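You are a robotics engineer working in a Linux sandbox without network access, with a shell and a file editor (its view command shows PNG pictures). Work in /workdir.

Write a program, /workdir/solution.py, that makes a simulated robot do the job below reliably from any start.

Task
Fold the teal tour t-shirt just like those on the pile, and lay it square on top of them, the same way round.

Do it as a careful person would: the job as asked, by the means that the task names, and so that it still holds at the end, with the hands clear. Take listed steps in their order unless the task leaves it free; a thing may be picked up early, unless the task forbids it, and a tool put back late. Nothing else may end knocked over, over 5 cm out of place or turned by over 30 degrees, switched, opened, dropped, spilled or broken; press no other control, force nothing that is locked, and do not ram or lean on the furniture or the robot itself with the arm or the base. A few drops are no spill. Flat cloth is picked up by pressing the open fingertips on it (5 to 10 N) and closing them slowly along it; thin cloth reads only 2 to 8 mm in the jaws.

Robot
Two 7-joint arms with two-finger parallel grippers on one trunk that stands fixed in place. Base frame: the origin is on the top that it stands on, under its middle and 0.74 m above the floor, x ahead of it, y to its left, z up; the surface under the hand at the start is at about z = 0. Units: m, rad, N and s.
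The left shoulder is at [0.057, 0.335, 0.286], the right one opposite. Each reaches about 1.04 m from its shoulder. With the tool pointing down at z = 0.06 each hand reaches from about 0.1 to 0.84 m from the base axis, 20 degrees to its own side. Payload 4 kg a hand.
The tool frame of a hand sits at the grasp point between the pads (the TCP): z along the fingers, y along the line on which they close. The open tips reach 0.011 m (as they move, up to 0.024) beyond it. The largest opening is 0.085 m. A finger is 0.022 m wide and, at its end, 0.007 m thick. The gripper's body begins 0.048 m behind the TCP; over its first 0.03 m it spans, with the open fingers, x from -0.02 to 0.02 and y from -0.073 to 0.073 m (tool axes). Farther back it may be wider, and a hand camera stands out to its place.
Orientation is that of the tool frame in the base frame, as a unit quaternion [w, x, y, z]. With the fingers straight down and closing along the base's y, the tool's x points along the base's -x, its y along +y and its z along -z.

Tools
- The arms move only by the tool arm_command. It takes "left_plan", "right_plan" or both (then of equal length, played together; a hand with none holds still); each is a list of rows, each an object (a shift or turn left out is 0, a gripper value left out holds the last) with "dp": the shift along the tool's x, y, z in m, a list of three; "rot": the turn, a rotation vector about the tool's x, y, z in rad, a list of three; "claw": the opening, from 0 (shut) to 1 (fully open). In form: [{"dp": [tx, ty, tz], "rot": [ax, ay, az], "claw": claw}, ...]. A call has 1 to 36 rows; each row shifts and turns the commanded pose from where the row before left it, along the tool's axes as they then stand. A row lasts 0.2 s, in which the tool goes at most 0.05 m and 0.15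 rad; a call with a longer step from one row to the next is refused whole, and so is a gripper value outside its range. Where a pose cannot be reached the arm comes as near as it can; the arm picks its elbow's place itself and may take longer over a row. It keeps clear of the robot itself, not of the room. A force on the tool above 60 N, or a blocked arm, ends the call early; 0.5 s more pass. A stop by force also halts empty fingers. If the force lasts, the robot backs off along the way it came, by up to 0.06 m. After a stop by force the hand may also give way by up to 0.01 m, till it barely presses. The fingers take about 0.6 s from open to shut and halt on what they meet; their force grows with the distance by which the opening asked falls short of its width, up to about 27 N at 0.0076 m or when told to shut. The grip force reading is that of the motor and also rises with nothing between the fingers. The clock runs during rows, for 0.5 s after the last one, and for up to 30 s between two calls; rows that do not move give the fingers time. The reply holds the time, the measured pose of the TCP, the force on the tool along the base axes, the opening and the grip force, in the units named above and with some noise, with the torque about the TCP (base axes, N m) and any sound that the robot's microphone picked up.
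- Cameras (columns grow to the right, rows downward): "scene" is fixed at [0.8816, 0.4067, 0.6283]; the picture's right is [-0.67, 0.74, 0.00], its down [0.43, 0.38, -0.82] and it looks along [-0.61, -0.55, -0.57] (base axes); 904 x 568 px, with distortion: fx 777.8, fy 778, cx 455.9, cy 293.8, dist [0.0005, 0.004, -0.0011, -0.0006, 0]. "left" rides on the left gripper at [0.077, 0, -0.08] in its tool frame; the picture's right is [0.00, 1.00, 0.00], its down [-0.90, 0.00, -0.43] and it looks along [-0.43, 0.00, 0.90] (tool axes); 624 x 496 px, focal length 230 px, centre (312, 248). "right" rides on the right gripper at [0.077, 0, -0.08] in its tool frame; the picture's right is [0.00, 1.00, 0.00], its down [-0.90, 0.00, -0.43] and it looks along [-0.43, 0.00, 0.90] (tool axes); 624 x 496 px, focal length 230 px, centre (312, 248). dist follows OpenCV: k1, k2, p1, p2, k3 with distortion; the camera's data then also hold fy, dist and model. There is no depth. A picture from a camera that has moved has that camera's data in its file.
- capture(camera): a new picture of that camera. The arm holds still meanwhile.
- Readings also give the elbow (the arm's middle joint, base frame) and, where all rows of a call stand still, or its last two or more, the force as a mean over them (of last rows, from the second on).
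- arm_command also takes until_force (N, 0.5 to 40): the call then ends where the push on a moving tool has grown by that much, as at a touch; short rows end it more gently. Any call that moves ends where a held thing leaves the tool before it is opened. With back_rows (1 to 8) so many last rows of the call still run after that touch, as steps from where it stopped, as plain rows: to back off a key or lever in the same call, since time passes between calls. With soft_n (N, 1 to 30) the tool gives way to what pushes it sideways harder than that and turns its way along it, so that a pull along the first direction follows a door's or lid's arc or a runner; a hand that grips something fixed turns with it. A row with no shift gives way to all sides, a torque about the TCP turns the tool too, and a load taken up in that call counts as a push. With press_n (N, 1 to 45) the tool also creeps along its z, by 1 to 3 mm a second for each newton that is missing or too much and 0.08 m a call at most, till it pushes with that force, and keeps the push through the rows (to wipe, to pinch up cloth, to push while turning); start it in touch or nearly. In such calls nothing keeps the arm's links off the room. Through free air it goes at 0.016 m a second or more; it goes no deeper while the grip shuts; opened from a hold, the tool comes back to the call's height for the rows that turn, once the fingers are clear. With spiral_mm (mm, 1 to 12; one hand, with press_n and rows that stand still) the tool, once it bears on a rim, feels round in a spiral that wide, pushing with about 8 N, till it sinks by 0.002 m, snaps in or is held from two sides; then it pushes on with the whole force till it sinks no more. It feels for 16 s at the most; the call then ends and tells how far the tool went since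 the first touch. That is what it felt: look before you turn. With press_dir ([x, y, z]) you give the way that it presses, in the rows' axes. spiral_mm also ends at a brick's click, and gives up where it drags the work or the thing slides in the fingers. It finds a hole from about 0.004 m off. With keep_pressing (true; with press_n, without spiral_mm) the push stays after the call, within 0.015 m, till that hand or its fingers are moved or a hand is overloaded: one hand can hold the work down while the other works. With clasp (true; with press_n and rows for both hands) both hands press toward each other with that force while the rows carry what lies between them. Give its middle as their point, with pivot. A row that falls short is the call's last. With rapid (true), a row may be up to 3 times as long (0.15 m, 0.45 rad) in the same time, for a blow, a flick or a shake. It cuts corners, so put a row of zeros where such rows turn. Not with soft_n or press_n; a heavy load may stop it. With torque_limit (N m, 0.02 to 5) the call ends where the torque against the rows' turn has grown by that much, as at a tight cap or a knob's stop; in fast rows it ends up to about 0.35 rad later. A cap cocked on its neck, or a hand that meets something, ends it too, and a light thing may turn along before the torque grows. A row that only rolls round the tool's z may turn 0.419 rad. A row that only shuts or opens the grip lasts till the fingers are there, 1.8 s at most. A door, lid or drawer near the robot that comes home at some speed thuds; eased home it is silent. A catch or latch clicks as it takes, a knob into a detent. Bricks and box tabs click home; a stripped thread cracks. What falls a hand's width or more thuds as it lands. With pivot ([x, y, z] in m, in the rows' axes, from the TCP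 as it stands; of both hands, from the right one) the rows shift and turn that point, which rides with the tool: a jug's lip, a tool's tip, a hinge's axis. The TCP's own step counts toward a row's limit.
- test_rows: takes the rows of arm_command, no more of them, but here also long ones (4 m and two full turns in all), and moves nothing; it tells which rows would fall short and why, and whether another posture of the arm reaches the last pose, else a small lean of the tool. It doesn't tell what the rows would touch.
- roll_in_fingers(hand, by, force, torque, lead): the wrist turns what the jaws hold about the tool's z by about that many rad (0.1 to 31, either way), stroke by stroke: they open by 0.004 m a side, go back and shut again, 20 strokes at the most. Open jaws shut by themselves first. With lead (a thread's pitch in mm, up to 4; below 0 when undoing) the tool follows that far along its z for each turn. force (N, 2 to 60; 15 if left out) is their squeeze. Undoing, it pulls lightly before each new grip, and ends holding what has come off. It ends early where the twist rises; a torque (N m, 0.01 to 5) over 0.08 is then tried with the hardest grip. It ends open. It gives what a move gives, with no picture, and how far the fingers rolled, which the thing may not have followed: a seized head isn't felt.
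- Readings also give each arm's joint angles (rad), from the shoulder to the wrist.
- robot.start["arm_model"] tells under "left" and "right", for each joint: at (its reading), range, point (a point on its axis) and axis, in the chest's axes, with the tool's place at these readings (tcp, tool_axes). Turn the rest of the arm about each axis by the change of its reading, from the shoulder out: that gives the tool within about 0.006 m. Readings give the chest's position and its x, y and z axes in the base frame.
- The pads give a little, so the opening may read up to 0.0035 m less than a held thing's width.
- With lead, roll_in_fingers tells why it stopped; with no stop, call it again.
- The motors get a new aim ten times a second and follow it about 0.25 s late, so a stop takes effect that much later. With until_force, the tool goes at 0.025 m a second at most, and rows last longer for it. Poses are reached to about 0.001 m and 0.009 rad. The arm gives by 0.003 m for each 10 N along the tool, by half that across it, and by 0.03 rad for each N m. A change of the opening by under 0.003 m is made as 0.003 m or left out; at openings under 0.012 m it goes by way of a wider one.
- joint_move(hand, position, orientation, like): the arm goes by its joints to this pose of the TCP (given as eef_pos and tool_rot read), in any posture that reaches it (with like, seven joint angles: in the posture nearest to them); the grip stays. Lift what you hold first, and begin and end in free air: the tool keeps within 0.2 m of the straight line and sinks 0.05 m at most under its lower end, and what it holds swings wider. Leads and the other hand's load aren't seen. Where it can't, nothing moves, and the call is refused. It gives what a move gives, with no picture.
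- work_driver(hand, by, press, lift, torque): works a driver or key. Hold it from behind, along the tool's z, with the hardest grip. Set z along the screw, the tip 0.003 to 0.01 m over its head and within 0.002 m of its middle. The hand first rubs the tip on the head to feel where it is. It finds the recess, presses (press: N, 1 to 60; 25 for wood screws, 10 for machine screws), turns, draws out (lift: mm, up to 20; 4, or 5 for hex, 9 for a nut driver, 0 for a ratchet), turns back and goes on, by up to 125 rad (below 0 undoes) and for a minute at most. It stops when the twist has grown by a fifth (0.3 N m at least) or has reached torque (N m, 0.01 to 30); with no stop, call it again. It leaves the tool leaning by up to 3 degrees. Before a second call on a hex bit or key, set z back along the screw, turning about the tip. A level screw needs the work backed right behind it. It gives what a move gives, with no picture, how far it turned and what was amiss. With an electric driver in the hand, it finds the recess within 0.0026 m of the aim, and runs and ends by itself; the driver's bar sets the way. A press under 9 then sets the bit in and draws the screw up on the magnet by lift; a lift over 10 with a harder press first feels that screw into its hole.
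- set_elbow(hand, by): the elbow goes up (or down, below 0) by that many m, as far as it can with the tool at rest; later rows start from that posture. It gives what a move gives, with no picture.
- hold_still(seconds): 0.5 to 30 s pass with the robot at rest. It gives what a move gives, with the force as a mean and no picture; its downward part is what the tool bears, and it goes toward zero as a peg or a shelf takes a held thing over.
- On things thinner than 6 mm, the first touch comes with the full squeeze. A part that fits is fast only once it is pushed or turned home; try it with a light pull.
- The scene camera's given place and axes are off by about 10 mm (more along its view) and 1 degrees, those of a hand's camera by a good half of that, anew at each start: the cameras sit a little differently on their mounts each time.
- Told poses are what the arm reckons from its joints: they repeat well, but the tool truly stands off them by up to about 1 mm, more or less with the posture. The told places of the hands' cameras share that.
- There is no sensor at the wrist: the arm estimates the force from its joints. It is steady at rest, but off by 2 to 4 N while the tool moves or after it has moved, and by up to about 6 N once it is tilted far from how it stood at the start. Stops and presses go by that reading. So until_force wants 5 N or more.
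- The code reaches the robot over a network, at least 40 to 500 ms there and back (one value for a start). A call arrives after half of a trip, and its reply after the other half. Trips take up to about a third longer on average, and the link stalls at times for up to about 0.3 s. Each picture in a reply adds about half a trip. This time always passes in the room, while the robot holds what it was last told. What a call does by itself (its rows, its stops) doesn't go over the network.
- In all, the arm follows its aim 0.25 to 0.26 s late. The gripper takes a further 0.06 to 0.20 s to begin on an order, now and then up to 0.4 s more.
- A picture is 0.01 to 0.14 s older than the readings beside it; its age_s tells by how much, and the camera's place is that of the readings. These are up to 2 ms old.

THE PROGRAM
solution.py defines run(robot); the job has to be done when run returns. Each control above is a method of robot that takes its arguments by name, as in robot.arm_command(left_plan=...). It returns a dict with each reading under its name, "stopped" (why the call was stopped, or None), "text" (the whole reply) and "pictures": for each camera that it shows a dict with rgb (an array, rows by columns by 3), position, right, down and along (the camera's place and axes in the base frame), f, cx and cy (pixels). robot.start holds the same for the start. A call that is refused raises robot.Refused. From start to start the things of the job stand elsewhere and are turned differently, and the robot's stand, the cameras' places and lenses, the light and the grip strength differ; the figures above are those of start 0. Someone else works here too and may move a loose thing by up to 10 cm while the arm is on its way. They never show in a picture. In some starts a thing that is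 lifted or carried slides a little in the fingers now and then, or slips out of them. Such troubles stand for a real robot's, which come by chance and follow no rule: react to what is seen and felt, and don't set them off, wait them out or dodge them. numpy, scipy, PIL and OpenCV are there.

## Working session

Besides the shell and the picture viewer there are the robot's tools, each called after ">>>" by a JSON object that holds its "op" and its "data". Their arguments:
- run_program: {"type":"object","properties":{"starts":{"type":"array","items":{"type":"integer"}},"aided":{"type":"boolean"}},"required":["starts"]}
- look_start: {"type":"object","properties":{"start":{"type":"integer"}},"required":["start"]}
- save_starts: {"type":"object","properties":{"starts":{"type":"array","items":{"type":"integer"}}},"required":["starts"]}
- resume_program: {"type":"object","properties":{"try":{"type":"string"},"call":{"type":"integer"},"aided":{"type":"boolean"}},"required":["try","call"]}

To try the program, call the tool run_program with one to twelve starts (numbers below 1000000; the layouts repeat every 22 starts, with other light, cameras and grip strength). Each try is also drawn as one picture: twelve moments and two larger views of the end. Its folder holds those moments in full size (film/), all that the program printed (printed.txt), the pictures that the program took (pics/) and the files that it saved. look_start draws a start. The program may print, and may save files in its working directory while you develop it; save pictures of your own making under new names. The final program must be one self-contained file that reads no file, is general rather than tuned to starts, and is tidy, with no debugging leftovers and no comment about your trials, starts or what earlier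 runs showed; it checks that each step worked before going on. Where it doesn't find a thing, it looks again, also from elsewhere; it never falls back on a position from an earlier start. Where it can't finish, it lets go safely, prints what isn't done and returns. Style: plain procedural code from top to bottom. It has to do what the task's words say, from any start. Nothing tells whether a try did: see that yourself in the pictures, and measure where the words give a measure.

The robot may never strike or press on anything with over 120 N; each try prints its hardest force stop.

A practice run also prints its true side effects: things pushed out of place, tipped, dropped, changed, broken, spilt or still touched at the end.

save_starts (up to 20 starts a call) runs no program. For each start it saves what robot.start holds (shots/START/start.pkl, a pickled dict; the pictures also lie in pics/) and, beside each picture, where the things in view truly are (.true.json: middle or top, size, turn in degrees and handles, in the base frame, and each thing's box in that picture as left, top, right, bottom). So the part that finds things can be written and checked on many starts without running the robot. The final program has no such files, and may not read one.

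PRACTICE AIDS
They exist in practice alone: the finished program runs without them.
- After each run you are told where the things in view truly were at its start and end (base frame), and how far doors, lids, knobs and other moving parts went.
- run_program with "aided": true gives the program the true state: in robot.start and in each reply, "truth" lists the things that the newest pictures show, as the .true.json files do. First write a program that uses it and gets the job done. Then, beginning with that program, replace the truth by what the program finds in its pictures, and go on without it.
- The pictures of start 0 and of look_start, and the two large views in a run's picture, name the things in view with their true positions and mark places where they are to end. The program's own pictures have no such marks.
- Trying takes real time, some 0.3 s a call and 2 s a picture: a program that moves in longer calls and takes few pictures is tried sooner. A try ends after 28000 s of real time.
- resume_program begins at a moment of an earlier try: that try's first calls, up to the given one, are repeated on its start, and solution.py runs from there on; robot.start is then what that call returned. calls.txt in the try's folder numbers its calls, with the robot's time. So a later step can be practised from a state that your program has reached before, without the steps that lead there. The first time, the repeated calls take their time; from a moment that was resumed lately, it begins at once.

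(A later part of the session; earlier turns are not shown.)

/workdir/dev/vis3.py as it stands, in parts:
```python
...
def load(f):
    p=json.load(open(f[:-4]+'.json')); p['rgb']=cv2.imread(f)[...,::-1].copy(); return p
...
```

View /workdir/start0/pics/000_scene.png

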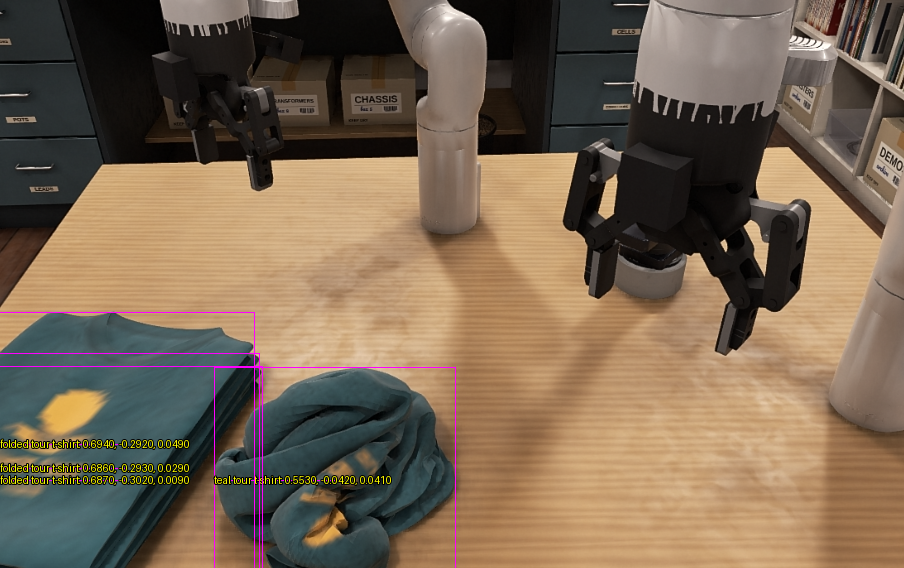

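View /workdir/pics/diag.png

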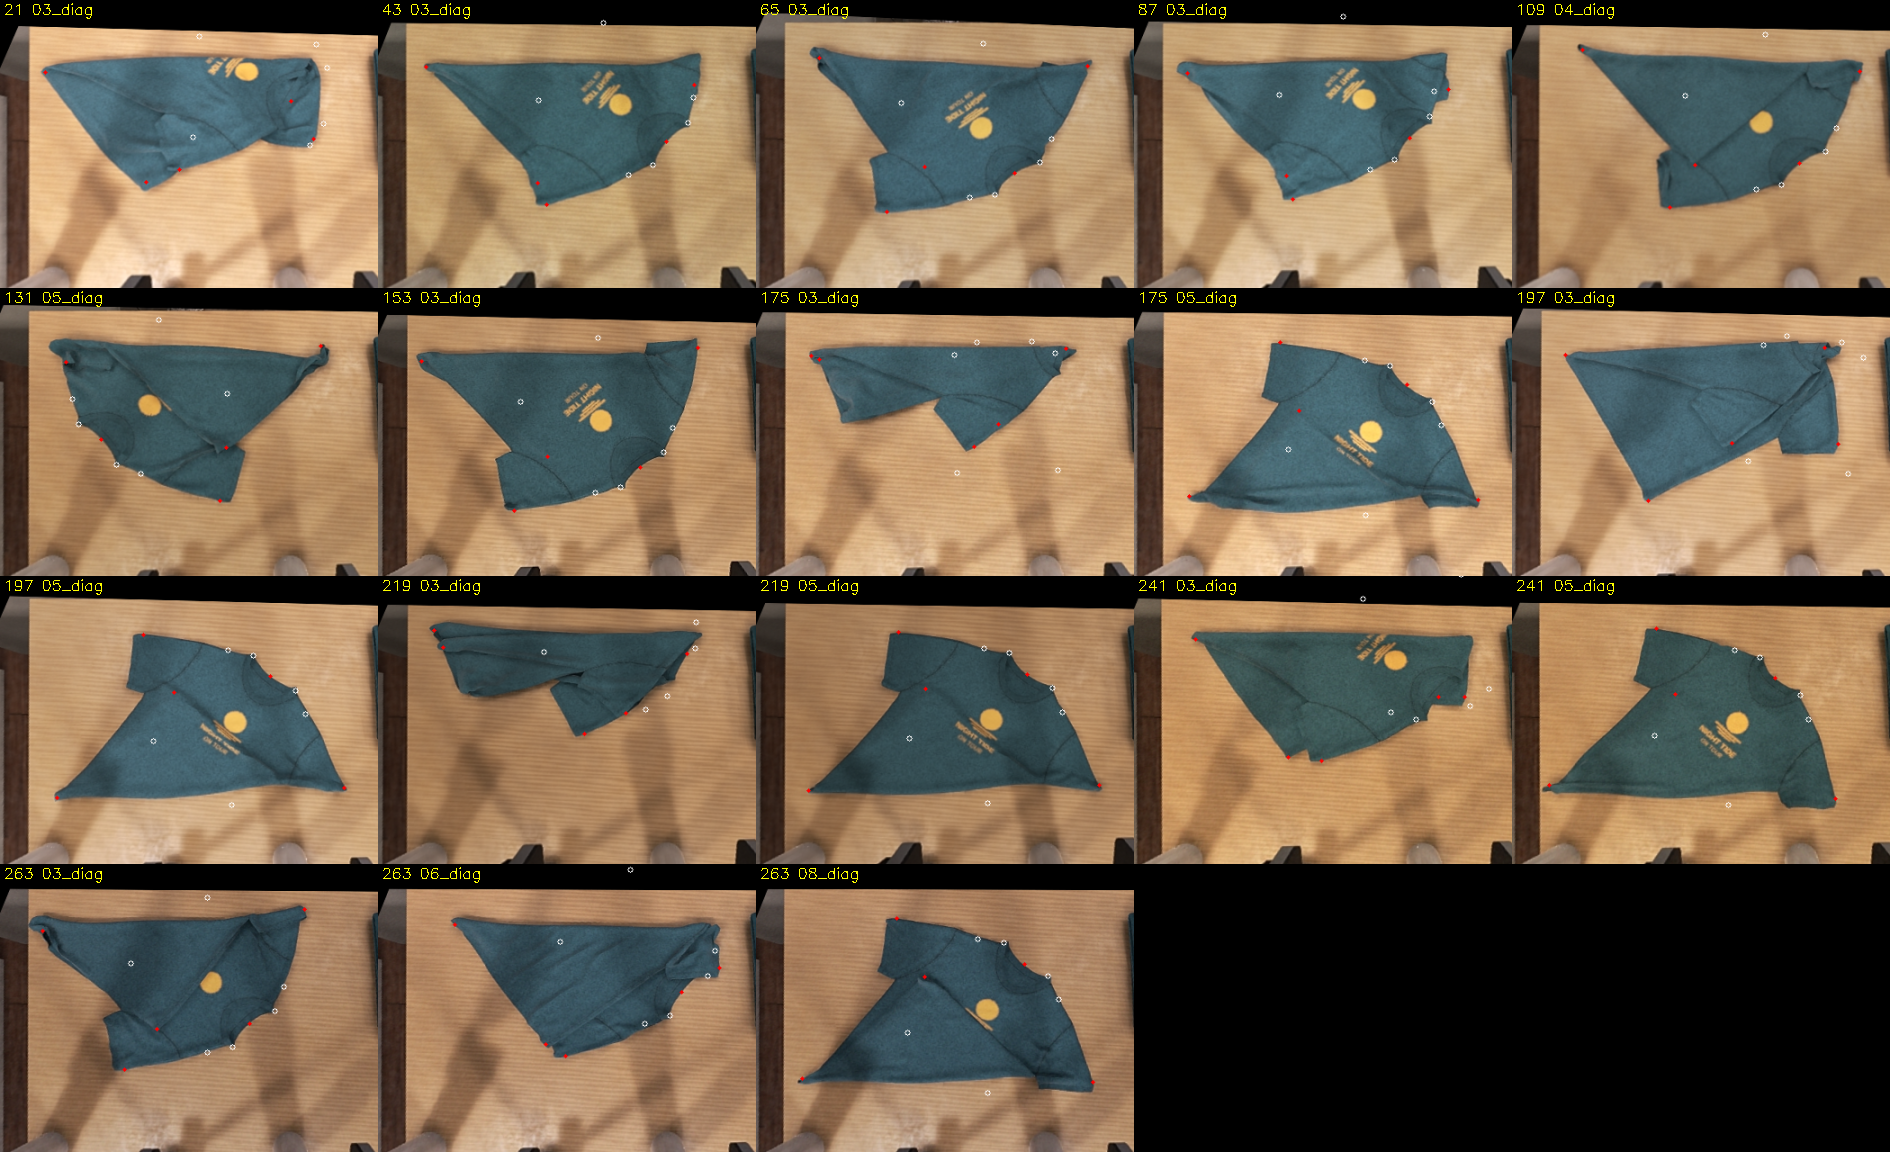

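View /workdir/pics/t0.png

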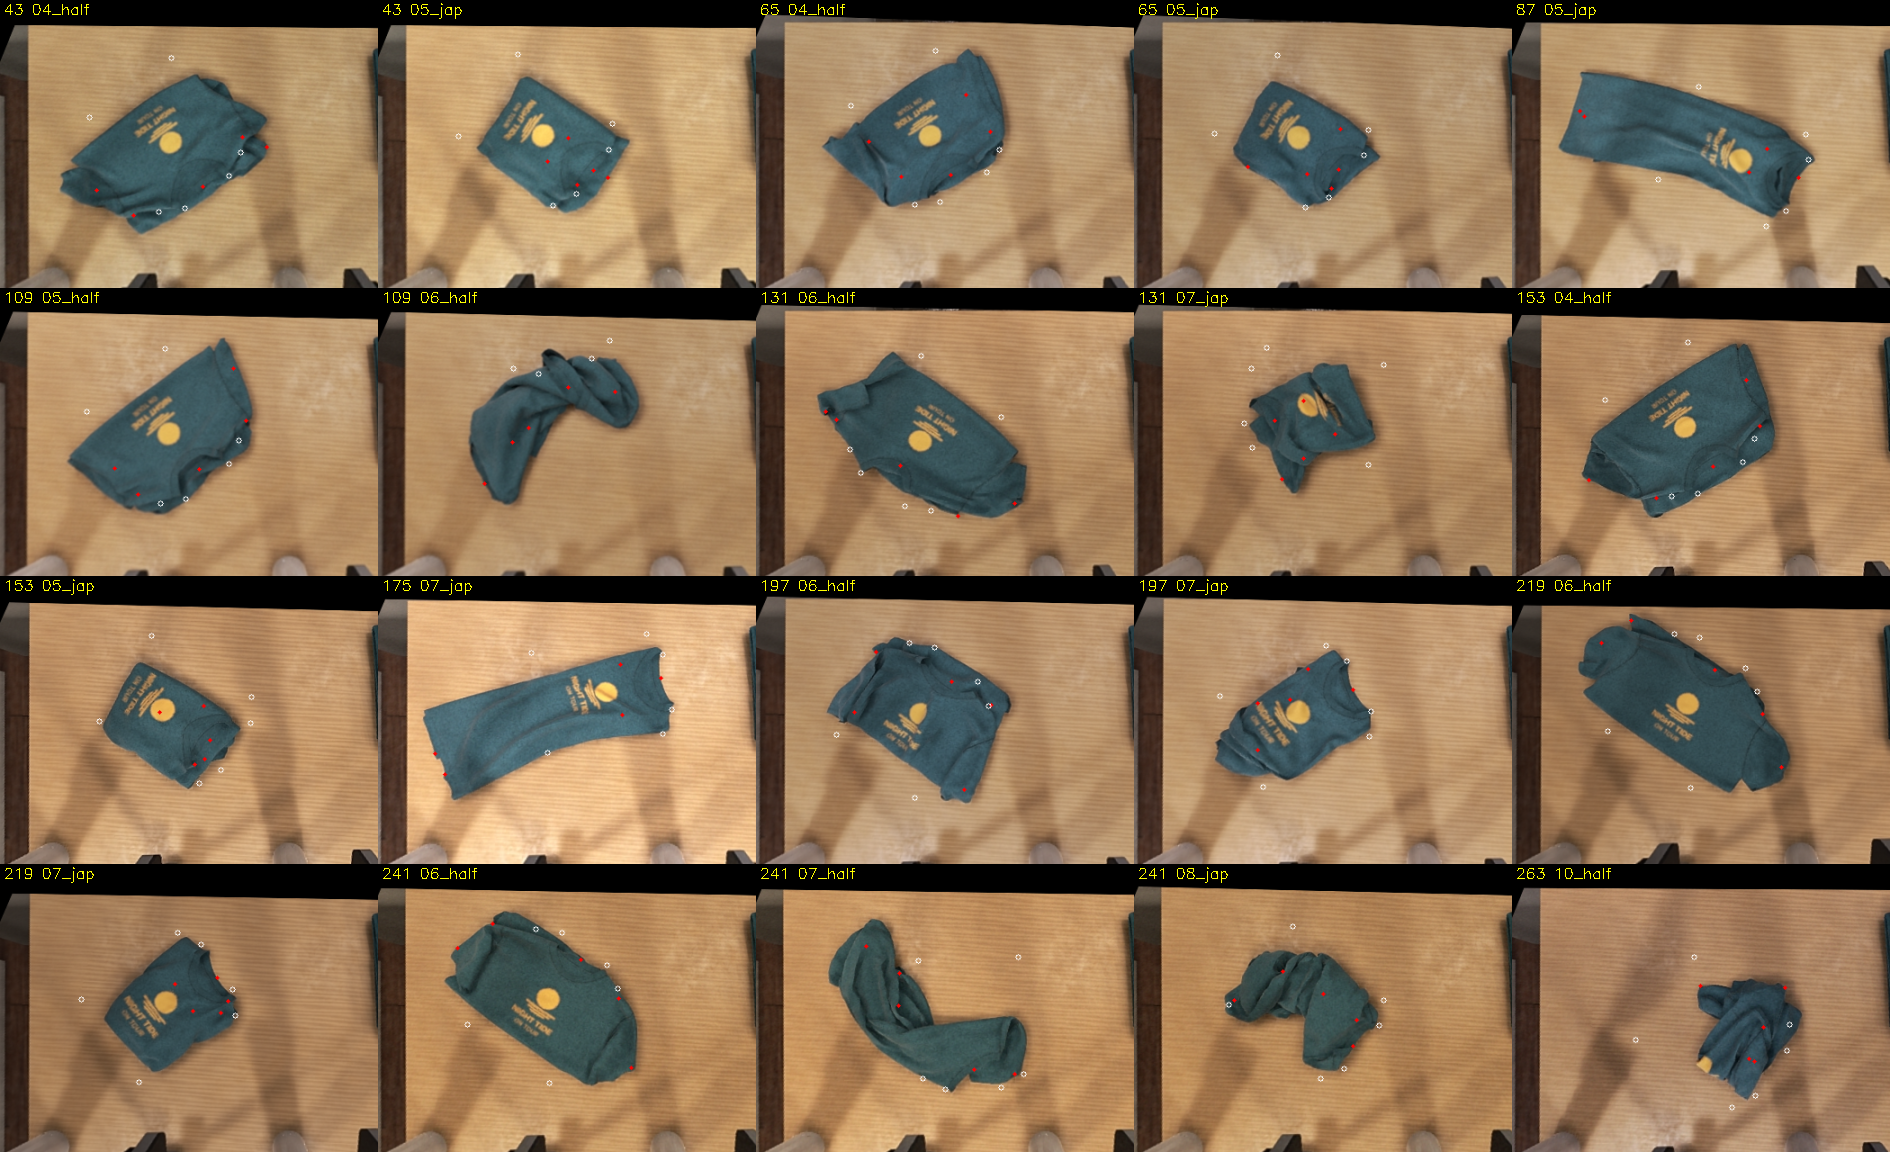

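View /workdir/pics/s.png

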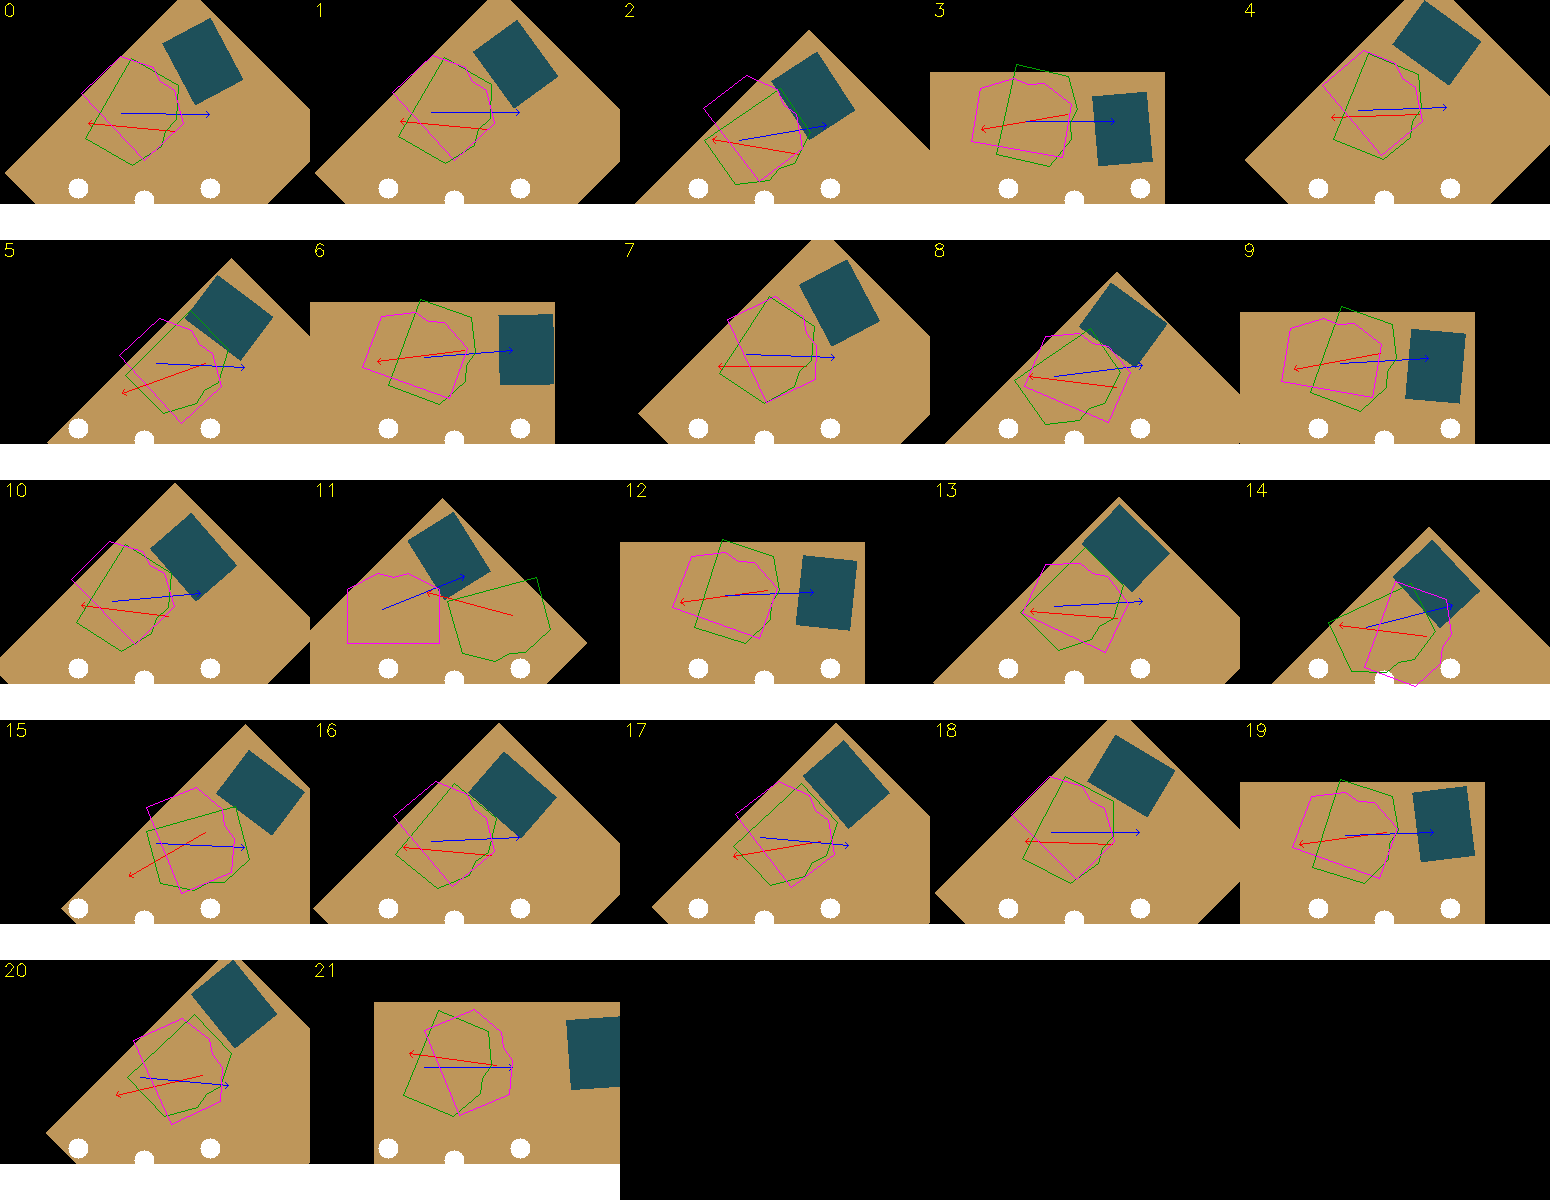

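```bash
cd /workdir; python3 - <<'E'
import pickle,numpy as np,glob
s=pickle.load(open('shots/0/start.pkl','rb')); print(s.keys()); print(s['arm_model']['left']['range'],s['arm_model']['right']['range'])
D=pickle.load(open(glob.glob('runs/01[01]_start22')[0]+'/views.pkl','rb'))
for v in D['views']: print(v['name'],v['hand'],np.round(v['pic']['position'],2),np.round(v['pic']['along'],2))
print(D['truth'])
E
grep -h "" runs/014_start153/log.txt | grep -v "^     [QTL]" | cut -c1-200 | head -120; cat runs/014_start153/printed.txt | head
```

```text
dict_keys(['stopped', 'text', 'time', 'left_eef_pos', 'left_tool_rot', 'left_contact_force', 'left_wrist_torque', 'left_finger_gap', 'left_grip_force', 'left_joint angles', 'left_elbow', 'right_eef_pos', 'right_tool_rot', 'right_contact_force', 'right_wrist_torque', 'right_finger_gap', 'right_grip_force', 'right_joint angles', 'right_elbow', 'chest position', 'chest axes', 'pictures', 'arm_model'])
[[-3.05433, 3.05433], [-2.19911, 2.19911], [-3.05433, 3.05433], [0.03491, 2.53073], [-3.05433, 3.05433], [-2.04204, 2.04204], [-3.05433, 3.05433]] [[-3.05433, 3.05433], [-2.19911, 2.19911], [-3.05433, 3.05433], [0.03491, 2.53073], [-3.05433, 3.05433], [-2.04204, 2.04204], [-3.05433, 3.05433]]
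start left [0.41 0.23 0.36] [ 0.43  0.   -0.9 ]
start right [ 0.35 -0.17  0.42] [ 0.43  0.   -0.9 ]
side left [0.42 0.07 0.5 ] [ 0.    0.43 -0.9 ]
side right [ 0.42 -0.17  0.5 ] [ 0.   -0.43 -0.9 ]
look left [0.48 0.16 0.64] [-0.27 -0.08 -0.96]
look right [ 0.48 -0.25  0.64] [-0.25  0.04 -0.97]
shut left [0.48 0.16 0.64] [-0.27 -0.09 -0.96]
shut right [ 0.48 -0.25  0.64] [-0.25  0.04 -0.97]
out left [0.43 0.43 0.71] [ 0.01 -0.01 -1.  ]
out right [ 0.62 -0.46  0.71] [ 0.1   0.01 -0.99]
low left [0.53 0.13 0.4 ] [-0.08 -0.46 -0.89]
low right [ 0.53 -0.33  0.41] [-0.05  0.39 -0.92]
high left [0.34 0.24 0.72] [-0.04 -0.18 -0.98]
high right [ 0.34 -0.24  0.72] [-0.04  0.18 -0.98]
wide left [0.29 0.74 0.64] [-0.19 -0.28 -0.94]
wide right [ 0.29 -0.74  0.64] [-0.19  0.28 -0.94]
[{'name': 'teal tour t-shirt', 'centre': [0.553, -0.042, 0.041], 'corners': [[0.632, 0.075, 0.002], [0.464, 0.038, 0.011], [0.441, -0.136, 0.012], [0.64, -0.116, 0.029]], 'top_z': 0.141, 'own_corners': [[0.442, -0.131, 0.002], [0.538, -0.032, 0.001], [0.57, -0.156, 0.003], [0.449, -0.057, 0.001]], 'lies_open': 0.13, 'neck': [0.637, 0.07, 0.009]}, {'name': 'folded tour t-shirt', 'centre': [0.694, -0.292, 0.049], 'size': [0.286, 0.372, 0.02], 'yaw': 118.0, 'tilt': 0, 'foot_top_z': [0.039, 0.059]}, {'name': 'folded tour t-shirt', 'centre': [0.686, -0.293, 0.029], 'size': [0.286, 0.372, 0.02], 'yaw': 119.0, 'tilt': 0, 'foot_top_z': [0.016, 0.041]}, {'name': 'folded tour t-shirt', 'centre': [0.687, -0.302, 0.009], 'size': [0.286, 0.372, 0.02], 'yaw': 116.0, 'tilt': 0, 'foot_top_z': [-0.004, 0.022]}]
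start wall 0 t 0.0  | l [0.455, -0.065, 0.358] F[0, 0, 0] g0.0853 | r [0.384, -0.48, 0.343] F[0, 0, 0] g0.0853
variant 6
jump wall 4 t 4.1  | l [0.45, 0.17, 0.381] F[0, 1, 0] g0.0853 | r [0.384, -0.48, 0.343] F[0, 0, 0] g0.0853
jump wall 16 t 16.4  | l [0.45, 0.17, 0.38] F[0, 1, 0] g0.0853 | r [0.45, -0.27, 0.38] F[-1, -1, -1] g0.0853
jump wall 26 t 24.6  | l [0.5, 0.12, 0.3] F[0, 0, 0] g0.0853 | r [0.45, -0.27, 0.38] F[-1, -1, 0] g0.0853
jump wall 37 t 32.6  | l [0.5, 0.12, 0.3] F[0, 0, 0] g0.0853 | r [0.5, -0.219, 0.3] F[0, 0, -1] g0.0853
jump wall 44 t 36.1  | l [0.299, 0.19, 0.6] F[1, 1, -1] g0.0853 | r [0.5, -0.22, 0.3] F[0, 0, -1] g0.0853
jump wall 48 t 39.8  | l [0.3, 0.19, 0.6] F[1, 1, 0] g0.0853 | r [0.3, -0.29, 0.6] F[1, 0, -1] g0.0853
jump wall 54 t 41.9  | l [0.42, 0.15, 0.519] F[0, 0, 0] g0.0853 | r [0.3, -0.29, 0.6] F[1, 0, -1] g0.0853
jump wall 56 t 43.7  | l [0.42, 0.15, 0.52] F[0, 0, 0] g0.0853 | r [0.42, -0.25, 0.52] F[-1, -2, 0] g0.0853
cal {'left': array([-0.00513093,  0.00027831,  0.00149344,  0.00685984,  0.0093591 ,
        0.00947954]), 'right': array([-0.00314915, -0.00157665,  0.00406023, -0.01238526, -0.0022012 ,
        0.00060061])}
up/1 wall 63 t 46.4  | l [0.42, 0.15, 0.519] F[1, 0, 1] g0.0853 | r [0.42, -0.249, 0.52] F[-1, -2, 0] g0.0853
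jump wall 65 t 47.8  | l [0.359, 0.15, 0.501] F[0, 1, 0] g0.0853 | r [0.42, -0.25, 0.52] F[-2, -1, 0] g0.0853
jump wall 67 t 49.2  | l [0.36, 0.15, 0.5] F[0, 1, 0] g0.0853 | r [0.359, -0.25, 0.5] F[0, 0, 0] g0.0853
jump wall 74 t 53.4  | l [0.36, 0.15, 0.5] F[-1, 1, 0] g0.0853 | r [0.747, -0.399, 0.148] F[0, 0, 0] g0.0853
over/3 wall 87 t 54.6  | l [0.36, 0.15, 0.5] F[0, 1, 0] g0.0853 | r [0.747, -0.399, 0.011] F[0, 0, 2] g0.0452
pinch/10 wall 151 t 57.2  | l [0.36, 0.15, 0.5] F[0, 1, 0] g0.0853 | r [0.749, -0.399, 0.006] F[0, -1, 6] g0.0065
park/7 wall 245 t 60.8  | l [0.3, 0.599, 0.451] F[1, 0, 1] g0.0603 | r [0.749, -0.399, 0.006] F[0, -1, 6] g0.0065
raise/18 wall 347 t 65.1  | l [0.3, 0.599, 0.451] F[0, 0, 0] g0.0603 | r [0.448, 0.178, 0.696] F[-1, 0, -3] g0.0057
dip/11 wall 410 t 68.7  | l [0.3, 0.599, 0.451] F[0, 0, 0] g0.0603 | r [0.451, -0.179, 0.319] F[-1, 0, -1] g0.0057
up/1 wall 445 t 70.8  | l [0.299, 0.599, 0.451] F[0, 0, -1] g0.0853 | r [0.452, -0.179, 0.319] F[-1, -1, -1] g0.0057
jump wall 513 t 75.3  | l [0.35, 0.24, 0.36] F[0, 1, 0] g0.0853 | r [0.452, -0.179, 0.319] F[-1, 0, -1] g0.0057
jump wall 588 t 80.0  | l [0.471, 0.008, 0.147] F[1, 0, 0] g0.0853 | r [0.452, -0.179, 0.319] F[-1, -1, -1] g0.0057
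over/3 wall 607 t 81.2  | l [0.47, 0.007, 0.011] F[0, 0, 1] g0.0452 | r [0.452, -0.179, 0.319] F[-1, 0, -1] g0.0057
pinch/10 wall 654 t 83.9  | l [0.471, 0.007, 0.005] F[-1, 1, 7] g0.0083 | r [0.452, -0.179, 0.319] F[-1, -1, -1] g0.0057
park/7 wall 708 t 86.7  | l [0.471, 0.007, 0.005] F[-1, 0, 8] g0.0083 | r [0.302, -0.601, 0.449] F[-1, 0, 0] g0.0608
raise/18 wall 789 t 91.5  | l [0.451, -0.305, 0.794] F[-4, 2, -1] g0.0031 | r [0.302, -0.601, 0.449] F[-1, 0, 0] g0.0608
dip/11 wall 828 t 94.5  | l [0.449, 0.059, 0.42] F[1, 0, -1] g0.0031 | r [0.302, -0.601, 0.449] F[-1, 0, 0] g0.0608
up/1 wall 849 t 96.6  | l [0.449, 0.059, 0.419] F[1, 0, -1] g0.0031 | r [0.301, -0.602, 0.449] F[-1, 0, 0] g0.0853
jump wall 877 t 99.8  | l [0.449, 0.059, 0.419] F[1, 0, 0] g0.0031 | r [0.35, -0.36, 0.36] F[-1, -1, 0] g0.0853
jump wall 918 t 103.8  | l [0.449, 0.059, 0.419] F[1, 1, 0] g0.0031 | r [0.529, -0.373, 0.148] F[0, -1, 0] g0.0853
over/3 wall 927 t 105.0  | l [0.449, 0.059, 0.419] F[1, 0, -1] g0.0031 | r [0.529, -0.373, 0.009] F[0, 0, 0] g0.0452
pinch/10 wall 954 t 107.6  | l [0.449, 0.059, 0.419] F[1, 0, -1] g0.0031 | r [0.531, -0.373, 0.002] F[-1, 1, 4] g0.0036
level/4 wall 977 t 109.2  | l [0.448, 0.061, 0.2] F[1, 1, 0] g0.0031 | r [0.53, -0.373, 0.198] F[0, 0, -2] g0.0036
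hoist/9 wall 1010 t 111.7  | l [0.432, 0.148, 0.5] F[0, 0, -1] g0.0031 | r [0.547, -0.462, 0.499] F[0, 0, -2] g0.0036
stretch/6 wall 1056 t 116.8 stopped in row 6 (right hand): the force on the tool changed by as muc | l [0.414, 0.245, 0.499] F[1, -2, 0] g0.0031 | r [0.564, -0.55, 0.498] F[-3, 5, 0] g0.0036
     WIDTH 0.809
  HELD (1, 3) 0.021 0.011
carry/14 wall 1093 t 120.3  | l [0.2, 0.341, 0.47] F[0, -4, 0] g0.0031 | r [0.201, -0.46, 0.469] F[0, 2, -2] g0.0036
lay/17 wall 1142 t 124.3  | l [0.66, 0.339, 0.013] F[-1, -2, 0] g0.0031 | r [0.658, -0.463, 0.01] F[-2, 2, 0] g0.0036
open/5 wall 1161 t 126.0  | l [0.68, 0.34, 0.061] F[1, 0, -2] g0.0400 | r [0.678, -0.465, 0.06] F[0, 0, -2] g0.0395
up/1 wall 1163 t 127.4  | l [0.68, 0.34, 0.171] F[1, 0, 0] g0.0853 | r [0.679, -0.465, 0.171] F[0, 0, -1] g0.0853
jump wall 1168 t 133.7  | l [0.36, 0.15, 0.5] F[-1, 0, 0] g0.0853 | r [0.678, -0.465, 0.171] F[0, 0, -1] g0.0853
jump wall 1172 t 136.9  | l [0.36, 0.15, 0.5] F[-1, 0, 0] g0.0853 | r [0.36, -0.25, 0.5] F[1, -1, -2] g0.0853
  FRAME diag rms 0.0023 [0.338, -0.262, 0.671, 0.447, 0.533, 0.906] print ([0.351, -0.258], np.float64(0.714)) u -0.344 0.357 v -0.005 0.638 truth [[0.179, 0.195], [0.278, 0.623], [0.346, 0.14], [-0.3
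jump wall 1177 t 140.7  | l [0.281, -0.08, 0.148] F[0, 1, 0] g0.0853 | r [0.36, -0.25, 0.5] F[1, -1, -1] g0.0853
jump wall 1180 t 144.0  | l [0.282, -0.08, 0.148] F[0, 1, 0] g0.0853 | r [0.505, -0.347, 0.148] F[-1, 0, 1] g0.0853
over/3 wall 1186 t 145.7  | l [0.281, -0.08, 0.01] F[1, 1, 0] g0.0403 | r [0.505, -0.348, 0.011] F[0, -1, 0] g0.0403
pinch/10 wall 1216 t 148.3  | l [0.282, -0.081, 0.002] F[1, 0, 5] g0.0023 | r [0.506, -0.347, 0.002] F[0, 1, 4] g0.0036
hoist/12 wall 1262 t 152.1  | l [0.441, 0.039, 0.679] F[0, 0, -2] g0.0021 | r [0.654, -0.209, 0.677] F[-2, 0, -4] g0.0036
stretch/2 wall 1286 t 154.4 stopped in row 2 (right hand): the force on the tool changed by as muc | l [0.421, 0.063, 0.678] F[3, -2, -1] g0.0021 | r [0.673, -0.23, 0.676] F[-3, 1, -2] g0.0036
     WIDTH 0.386
carry/14 wall 1326 t 157.8  | l [0.25, 0.084, 0.62] F[2, -2, -1] g0.0021 | r [0.468, -0.225, 0.618] F[-2, 1, -1] g0.0036
lay/22 wall 1412 t 163.4  | l [0.267, 0.097, 0.012] F[2, -1, 2] g0.0021 | r [0.487, -0.211, 0.013] F[-1, 0, 1] g0.0036
open/5 wall 1432 t 165.2  | l [0.25, 0.086, 0.062] F[1, 1, -1] g0.0400 | r [0.471, -0.223, 0.062] F[0, -1, -1] g0.0403
up/1 wall 1434 t 166.8  | l [0.25, 0.085, 0.17] F[1, 2, 0] g0.0853 | r [0.471, -0.223, 0.17] F[-1, 0, 0] g0.0853
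jump wall 1438 t 170.3  | l [0.36, 0.15, 0.5] F[0, 0, 0] g0.0853 | r [0.471, -0.223, 0.17] F[-1, 0, -1] g0.0853
jump wall 1440 t 174.2  | l [0.36, 0.15, 0.5] F[0, 1, 0] g0.0853 | r [0.36, -0.25, 0.5] F[0, 0, -1] g0.0853
  FRAME half rms 0.0058 [0.284, -0.094, 0.517, 0.286, 0.272, 0.975] print ([0.322, -0.105], np.float64(0.608)) u -0.270 0.306 v -0.018 0.302 truth [[-0.173, 0.054], [0.179, 0.054], [0.302, 0.203], [-0
jump wall 1446 t 177.9  | l [0.472, 0.171, 0.15] F[1, 0, 1] g0.0853 | r [0.36, -0.25, 0.5] F[0, 0, 0] g0.0853
jump wall 1449 t 181.3  | l [0.472, 0.17, 0.15] F[0, 0, 1] g0.0853 | r [0.282, 0.039, 0.15] F[0, -1, 0] g0.0853
over/3 wall 1461 t 183.0  | l [0.472, 0.17, 0.013] F[1, 0, 0] g0.0403 | r [0.282, 0.038, 0.013] F[0, 0, 0] g0.0403
pinch/10 wall 1508 t 185.6  | l [0.473, 0.17, 0.005] F[-2, 1, 6] g0.0081 | r [0.284, 0.04, 0.006] F[0, -1, 10] g0.0073
hoist/9 wall 1559 t 188.9  | l [0.615, -0.037, 0.527] F[0, 2, 0] g0.0047 | r [0.431, -0.162, 0.526] F[-1, 0, -2] g0.0068
carry/14 wall 1599 t 192.3  | l [0.527, 0.089, 0.443] F[0, 1, -1] g0.0047 | r [0.399, -0.093, 0.442] F[0, 0, 0] g0.0068
lay/17 wall 1671 t 197.0  | l [0.422, 0.162, 0.016] F[0, 0, 2] g0.0047 | r [0.295, -0.02, 0.017] F[1, -2, 3] g0.0068
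open/5 wall 1690 t 198.6  | l [0.405, 0.174, 0.066] F[1, 0, 0] g0.0395 | r [0.279, -0.009, 0.066] F[-1, 0, -1] g0.0395
up/1 wall 1695 t 200.1  | l [0.406, 0.174, 0.17] F[0, 0, 0] g0.0853 | r [0.28, -0.009, 0.17] F[0, 0, -1] g0.0853
jump wall 1697 t 203.4  | l [0.36, 0.15, 0.501] F[1, 0, 0] g0.0853 | r [0.279, -0.009, 0.17] F[0, 0, -1] g0.0853
jump wall 1702 t 206.8  | l [0.36, 0.15, 0.5] F[1, 0, 0] g0.0853 | r [0.36, -0.25, 0.5] F[0, 0, -1] g0.0853
  FRAME jap rms 0.0092 [0.375, -0.181, 1.018, 0.524, 1.297, 0.58] print None u -0.074 0.168 v 0.012 0.341 truth [[0.076, 0.056], [0.101, 0.072], [0.031, 0.23], [-0.049, 0.135], [0.022, 0.07]] 0.05
jump wall 1708 t 210.5  | l [0.449, 0.15, 0.154] F[-1, 0, -1] g0.0853 | r [0.36, -0.25, 0.5] F[0, 0, -1] g0.0853
jump wall 1712 t 214.2  | l [0.449, 0.15, 0.154] F[0, 0, -1] g0.0853 | r [0.637, 0.035, 0.154] F[-1, -1, 0] g0.0853
over/3 wall 1719 t 215.4  | l [0.45, 0.15, 0.017] F[0, 0, 1] g0.0403 | r [0.637, 0.034, 0.016] F[-1, 0, 1] g0.0403
pinch/10 wall 1752 t 218.0  | l [0.45, 0.149, 0.009] F[0, -1, 4] g0.0065 | r [0.638, 0.035, 0.007] F[0, 0, -1] g0.0000
over/5 wall 1769 t 219.6  | l [0.45, 0.149, 0.009] F[1, -1, 4] g0.0065 | r [0.637, 0.035, 0.015] F[-1, 0, 0] g0.0497
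pinch/7 wall 1792 t 221.9  | l [0.45, 0.149, 0.009] F[0, -1, 4] g0.0065 | r [0.637, 0.034, 0.006] F[-1, 0, -1] g0.0000
over/7 wall 1811 t 223.9  | l [0.45, 0.149, 0.009] F[0, -1, 4] g0.0065 | r [0.638, 0.035, 0.015] F[0, 0, 1] g0.0499
pinch/7 wall 1836 t 226.3  | l [0.45, 0.149, 0.009] F[0, -1, 4] g0.0065 | r [0.637, 0.034, 0.005] F[-1, 0, 0] g0.0000
  PINCH FAILED
hoist/6 wall 1866 t 228.5  | l [0.345, -0.021, 0.379] F[1, 1, -1] g0.0039 | r [0.532, -0.137, 0.382] F[0, 0, 0] g0.0000
carry/14 wall 1895 t 231.9  | l [0.266, 0.046, 0.346] F[0, 1, -2] g0.0039 | r [0.342, -0.159, 0.346] F[1, 0, 0] g0.0000
lay/13 wall 1942 t 235.8  | l [0.582, 0.163, 0.02] F[0, 0, 1] g0.0039 | r [0.659, -0.047, 0.021] F[-1, 0, -1] g0.0000
open/5 wall 1955 t 237.6  | l [0.601, 0.17, 0.071] F[0, 1, 0] g0.0400 | r [0.677, -0.04, 0.071] F[-1, -1, 0] g0.0400
up/1 wall 1957 t 238.9  | l [0.601, 0.169, 0.169] F[1, 0, -2] g0.0853 | r [0.677, -0.039, 0.17] F[-1, -1, 1] g0.0853
jump wall 1960 t 244.0  | l [0.36, 0.15, 0.5] F[2, 1, 0] g0.0853 | r [0.677, -0.039, 0.169] F[-1, -1, 1] g0.0853
jump wall 1964 t 248.8  | l [0.36, 0.15, 0.5] F[1, 1, 0] g0.0853 | r [0.359, -0.251, 0.5] F[-1, 0, -2] g0.0853
  FRAME byfold rms 0.0066 [0.29, 0.012, 0.115, 0.833, 0.357, 0.863] print None u -0.162 0.197 v 0.014 0.329 truth [[-0.1, 0.014], [0.049, 0.082], [0.116, 0.109], [-0.057, 0.186], [0.014, 0.086]] 0.076
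jump wall 1970 t 253.9  | l [0.327, 0.127, 0.153] F[0, 1, 0] g0.0853 | r [0.36, -0.25, 0.5] F[-1, 0, -1] g0.0853
jump wall 1973 t 258.3  | l [0.327, 0.127, 0.153] F[0, 1, 0] g0.0853 | r [0.351, -0.092, 0.153] F[-1, -1, 1] g0.0853
over/3 wall 1980 t 259.6  | l [0.326, 0.128, 0.015] F[1, 1, 0] g0.0400 | r [0.352, -0.091, 0.016] F[-1, -1, 2] g0.0400
pinch/10 wall 2015 t 262.2  | l [0.329, 0.127, 0.008] F[0, 1, 5] g0.0031 | r [0.354, -0.09, 0.009] F[2, 1, 8] g0.0068
over/5 wall 2035 t 263.8  | l [0.326, 0.127, 0.013] F[0, -1, 1] g0.0499 | r [0.354, -0.09, 0.009] F[1, 0, 8] g0.0068
pinch/7 wall 2126 t 271.0  | l [0.33, 0.126, 0.009] F[2, 2, 11] g0.0068 | r [0.354, -0.09, 0.009] F[1, 0, 8] g0.0068
hoist/6 wall 2156 t 274.0  | l [0.508, 0.145, 0.353] F[-1, 0, -1] g0.0052 | r [0.533, -0.07, 0.355] F[-1, 0, -1] g0.0039
carry/14 wall 2178 t 277.4  | l [0.626, 0.176, 0.336] F[0, 0, -1] g0.0047 | r [0.699, -0.029, 0.336] F[0, -1, -2] g0.0036
lay/13 wall 2214 t 281.3  | l [0.32, 0.065, 0.021] F[0, 0, 1] g0.0052 | r [0.394, -0.139, 0.02] F[1, -1, 0] g0.0036
open/5 wall 2227 t 282.9  | l [0.301, 0.059, 0.071] F[-1, 0, 0] g0.0400 | r [0.375, -0.146, 0.07] F[0, 0, -1] g0.0395
up/1 wall 2234 t 284.4  | l [0.301, 0.058, 0.169] F[0, 1, 0] g0.0848 | r [0.376, -0.146, 0.17] F[0, -1, -1] g0.0848
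jump wall 2237 t 287.9  | l [0.36, 0.151, 0.501] F[0, 0, 0] g0.0848 | r [0.376, -0.146, 0.17] F[0, -1, -1] g0.0848
jump wall 2241 t 293.4  | l [0.36, 0.15, 0.5] F[0, 0, 0] g0.0848 | r [0.36, -0.25, 0.5] F[-1, 0, -2] g0.0848
  FRAME bycollar rms 0.0266 [0.381, 0.126, -3.844, 0.26, 0.221, -0.165] print None u -0.153 0.215 v -0.336 0.021 truth [[0.099, -0.253], [0.069, -0.044], [-0.048, -0.073], [-0.014, -0.127], [0.013, -0
variant 6
```

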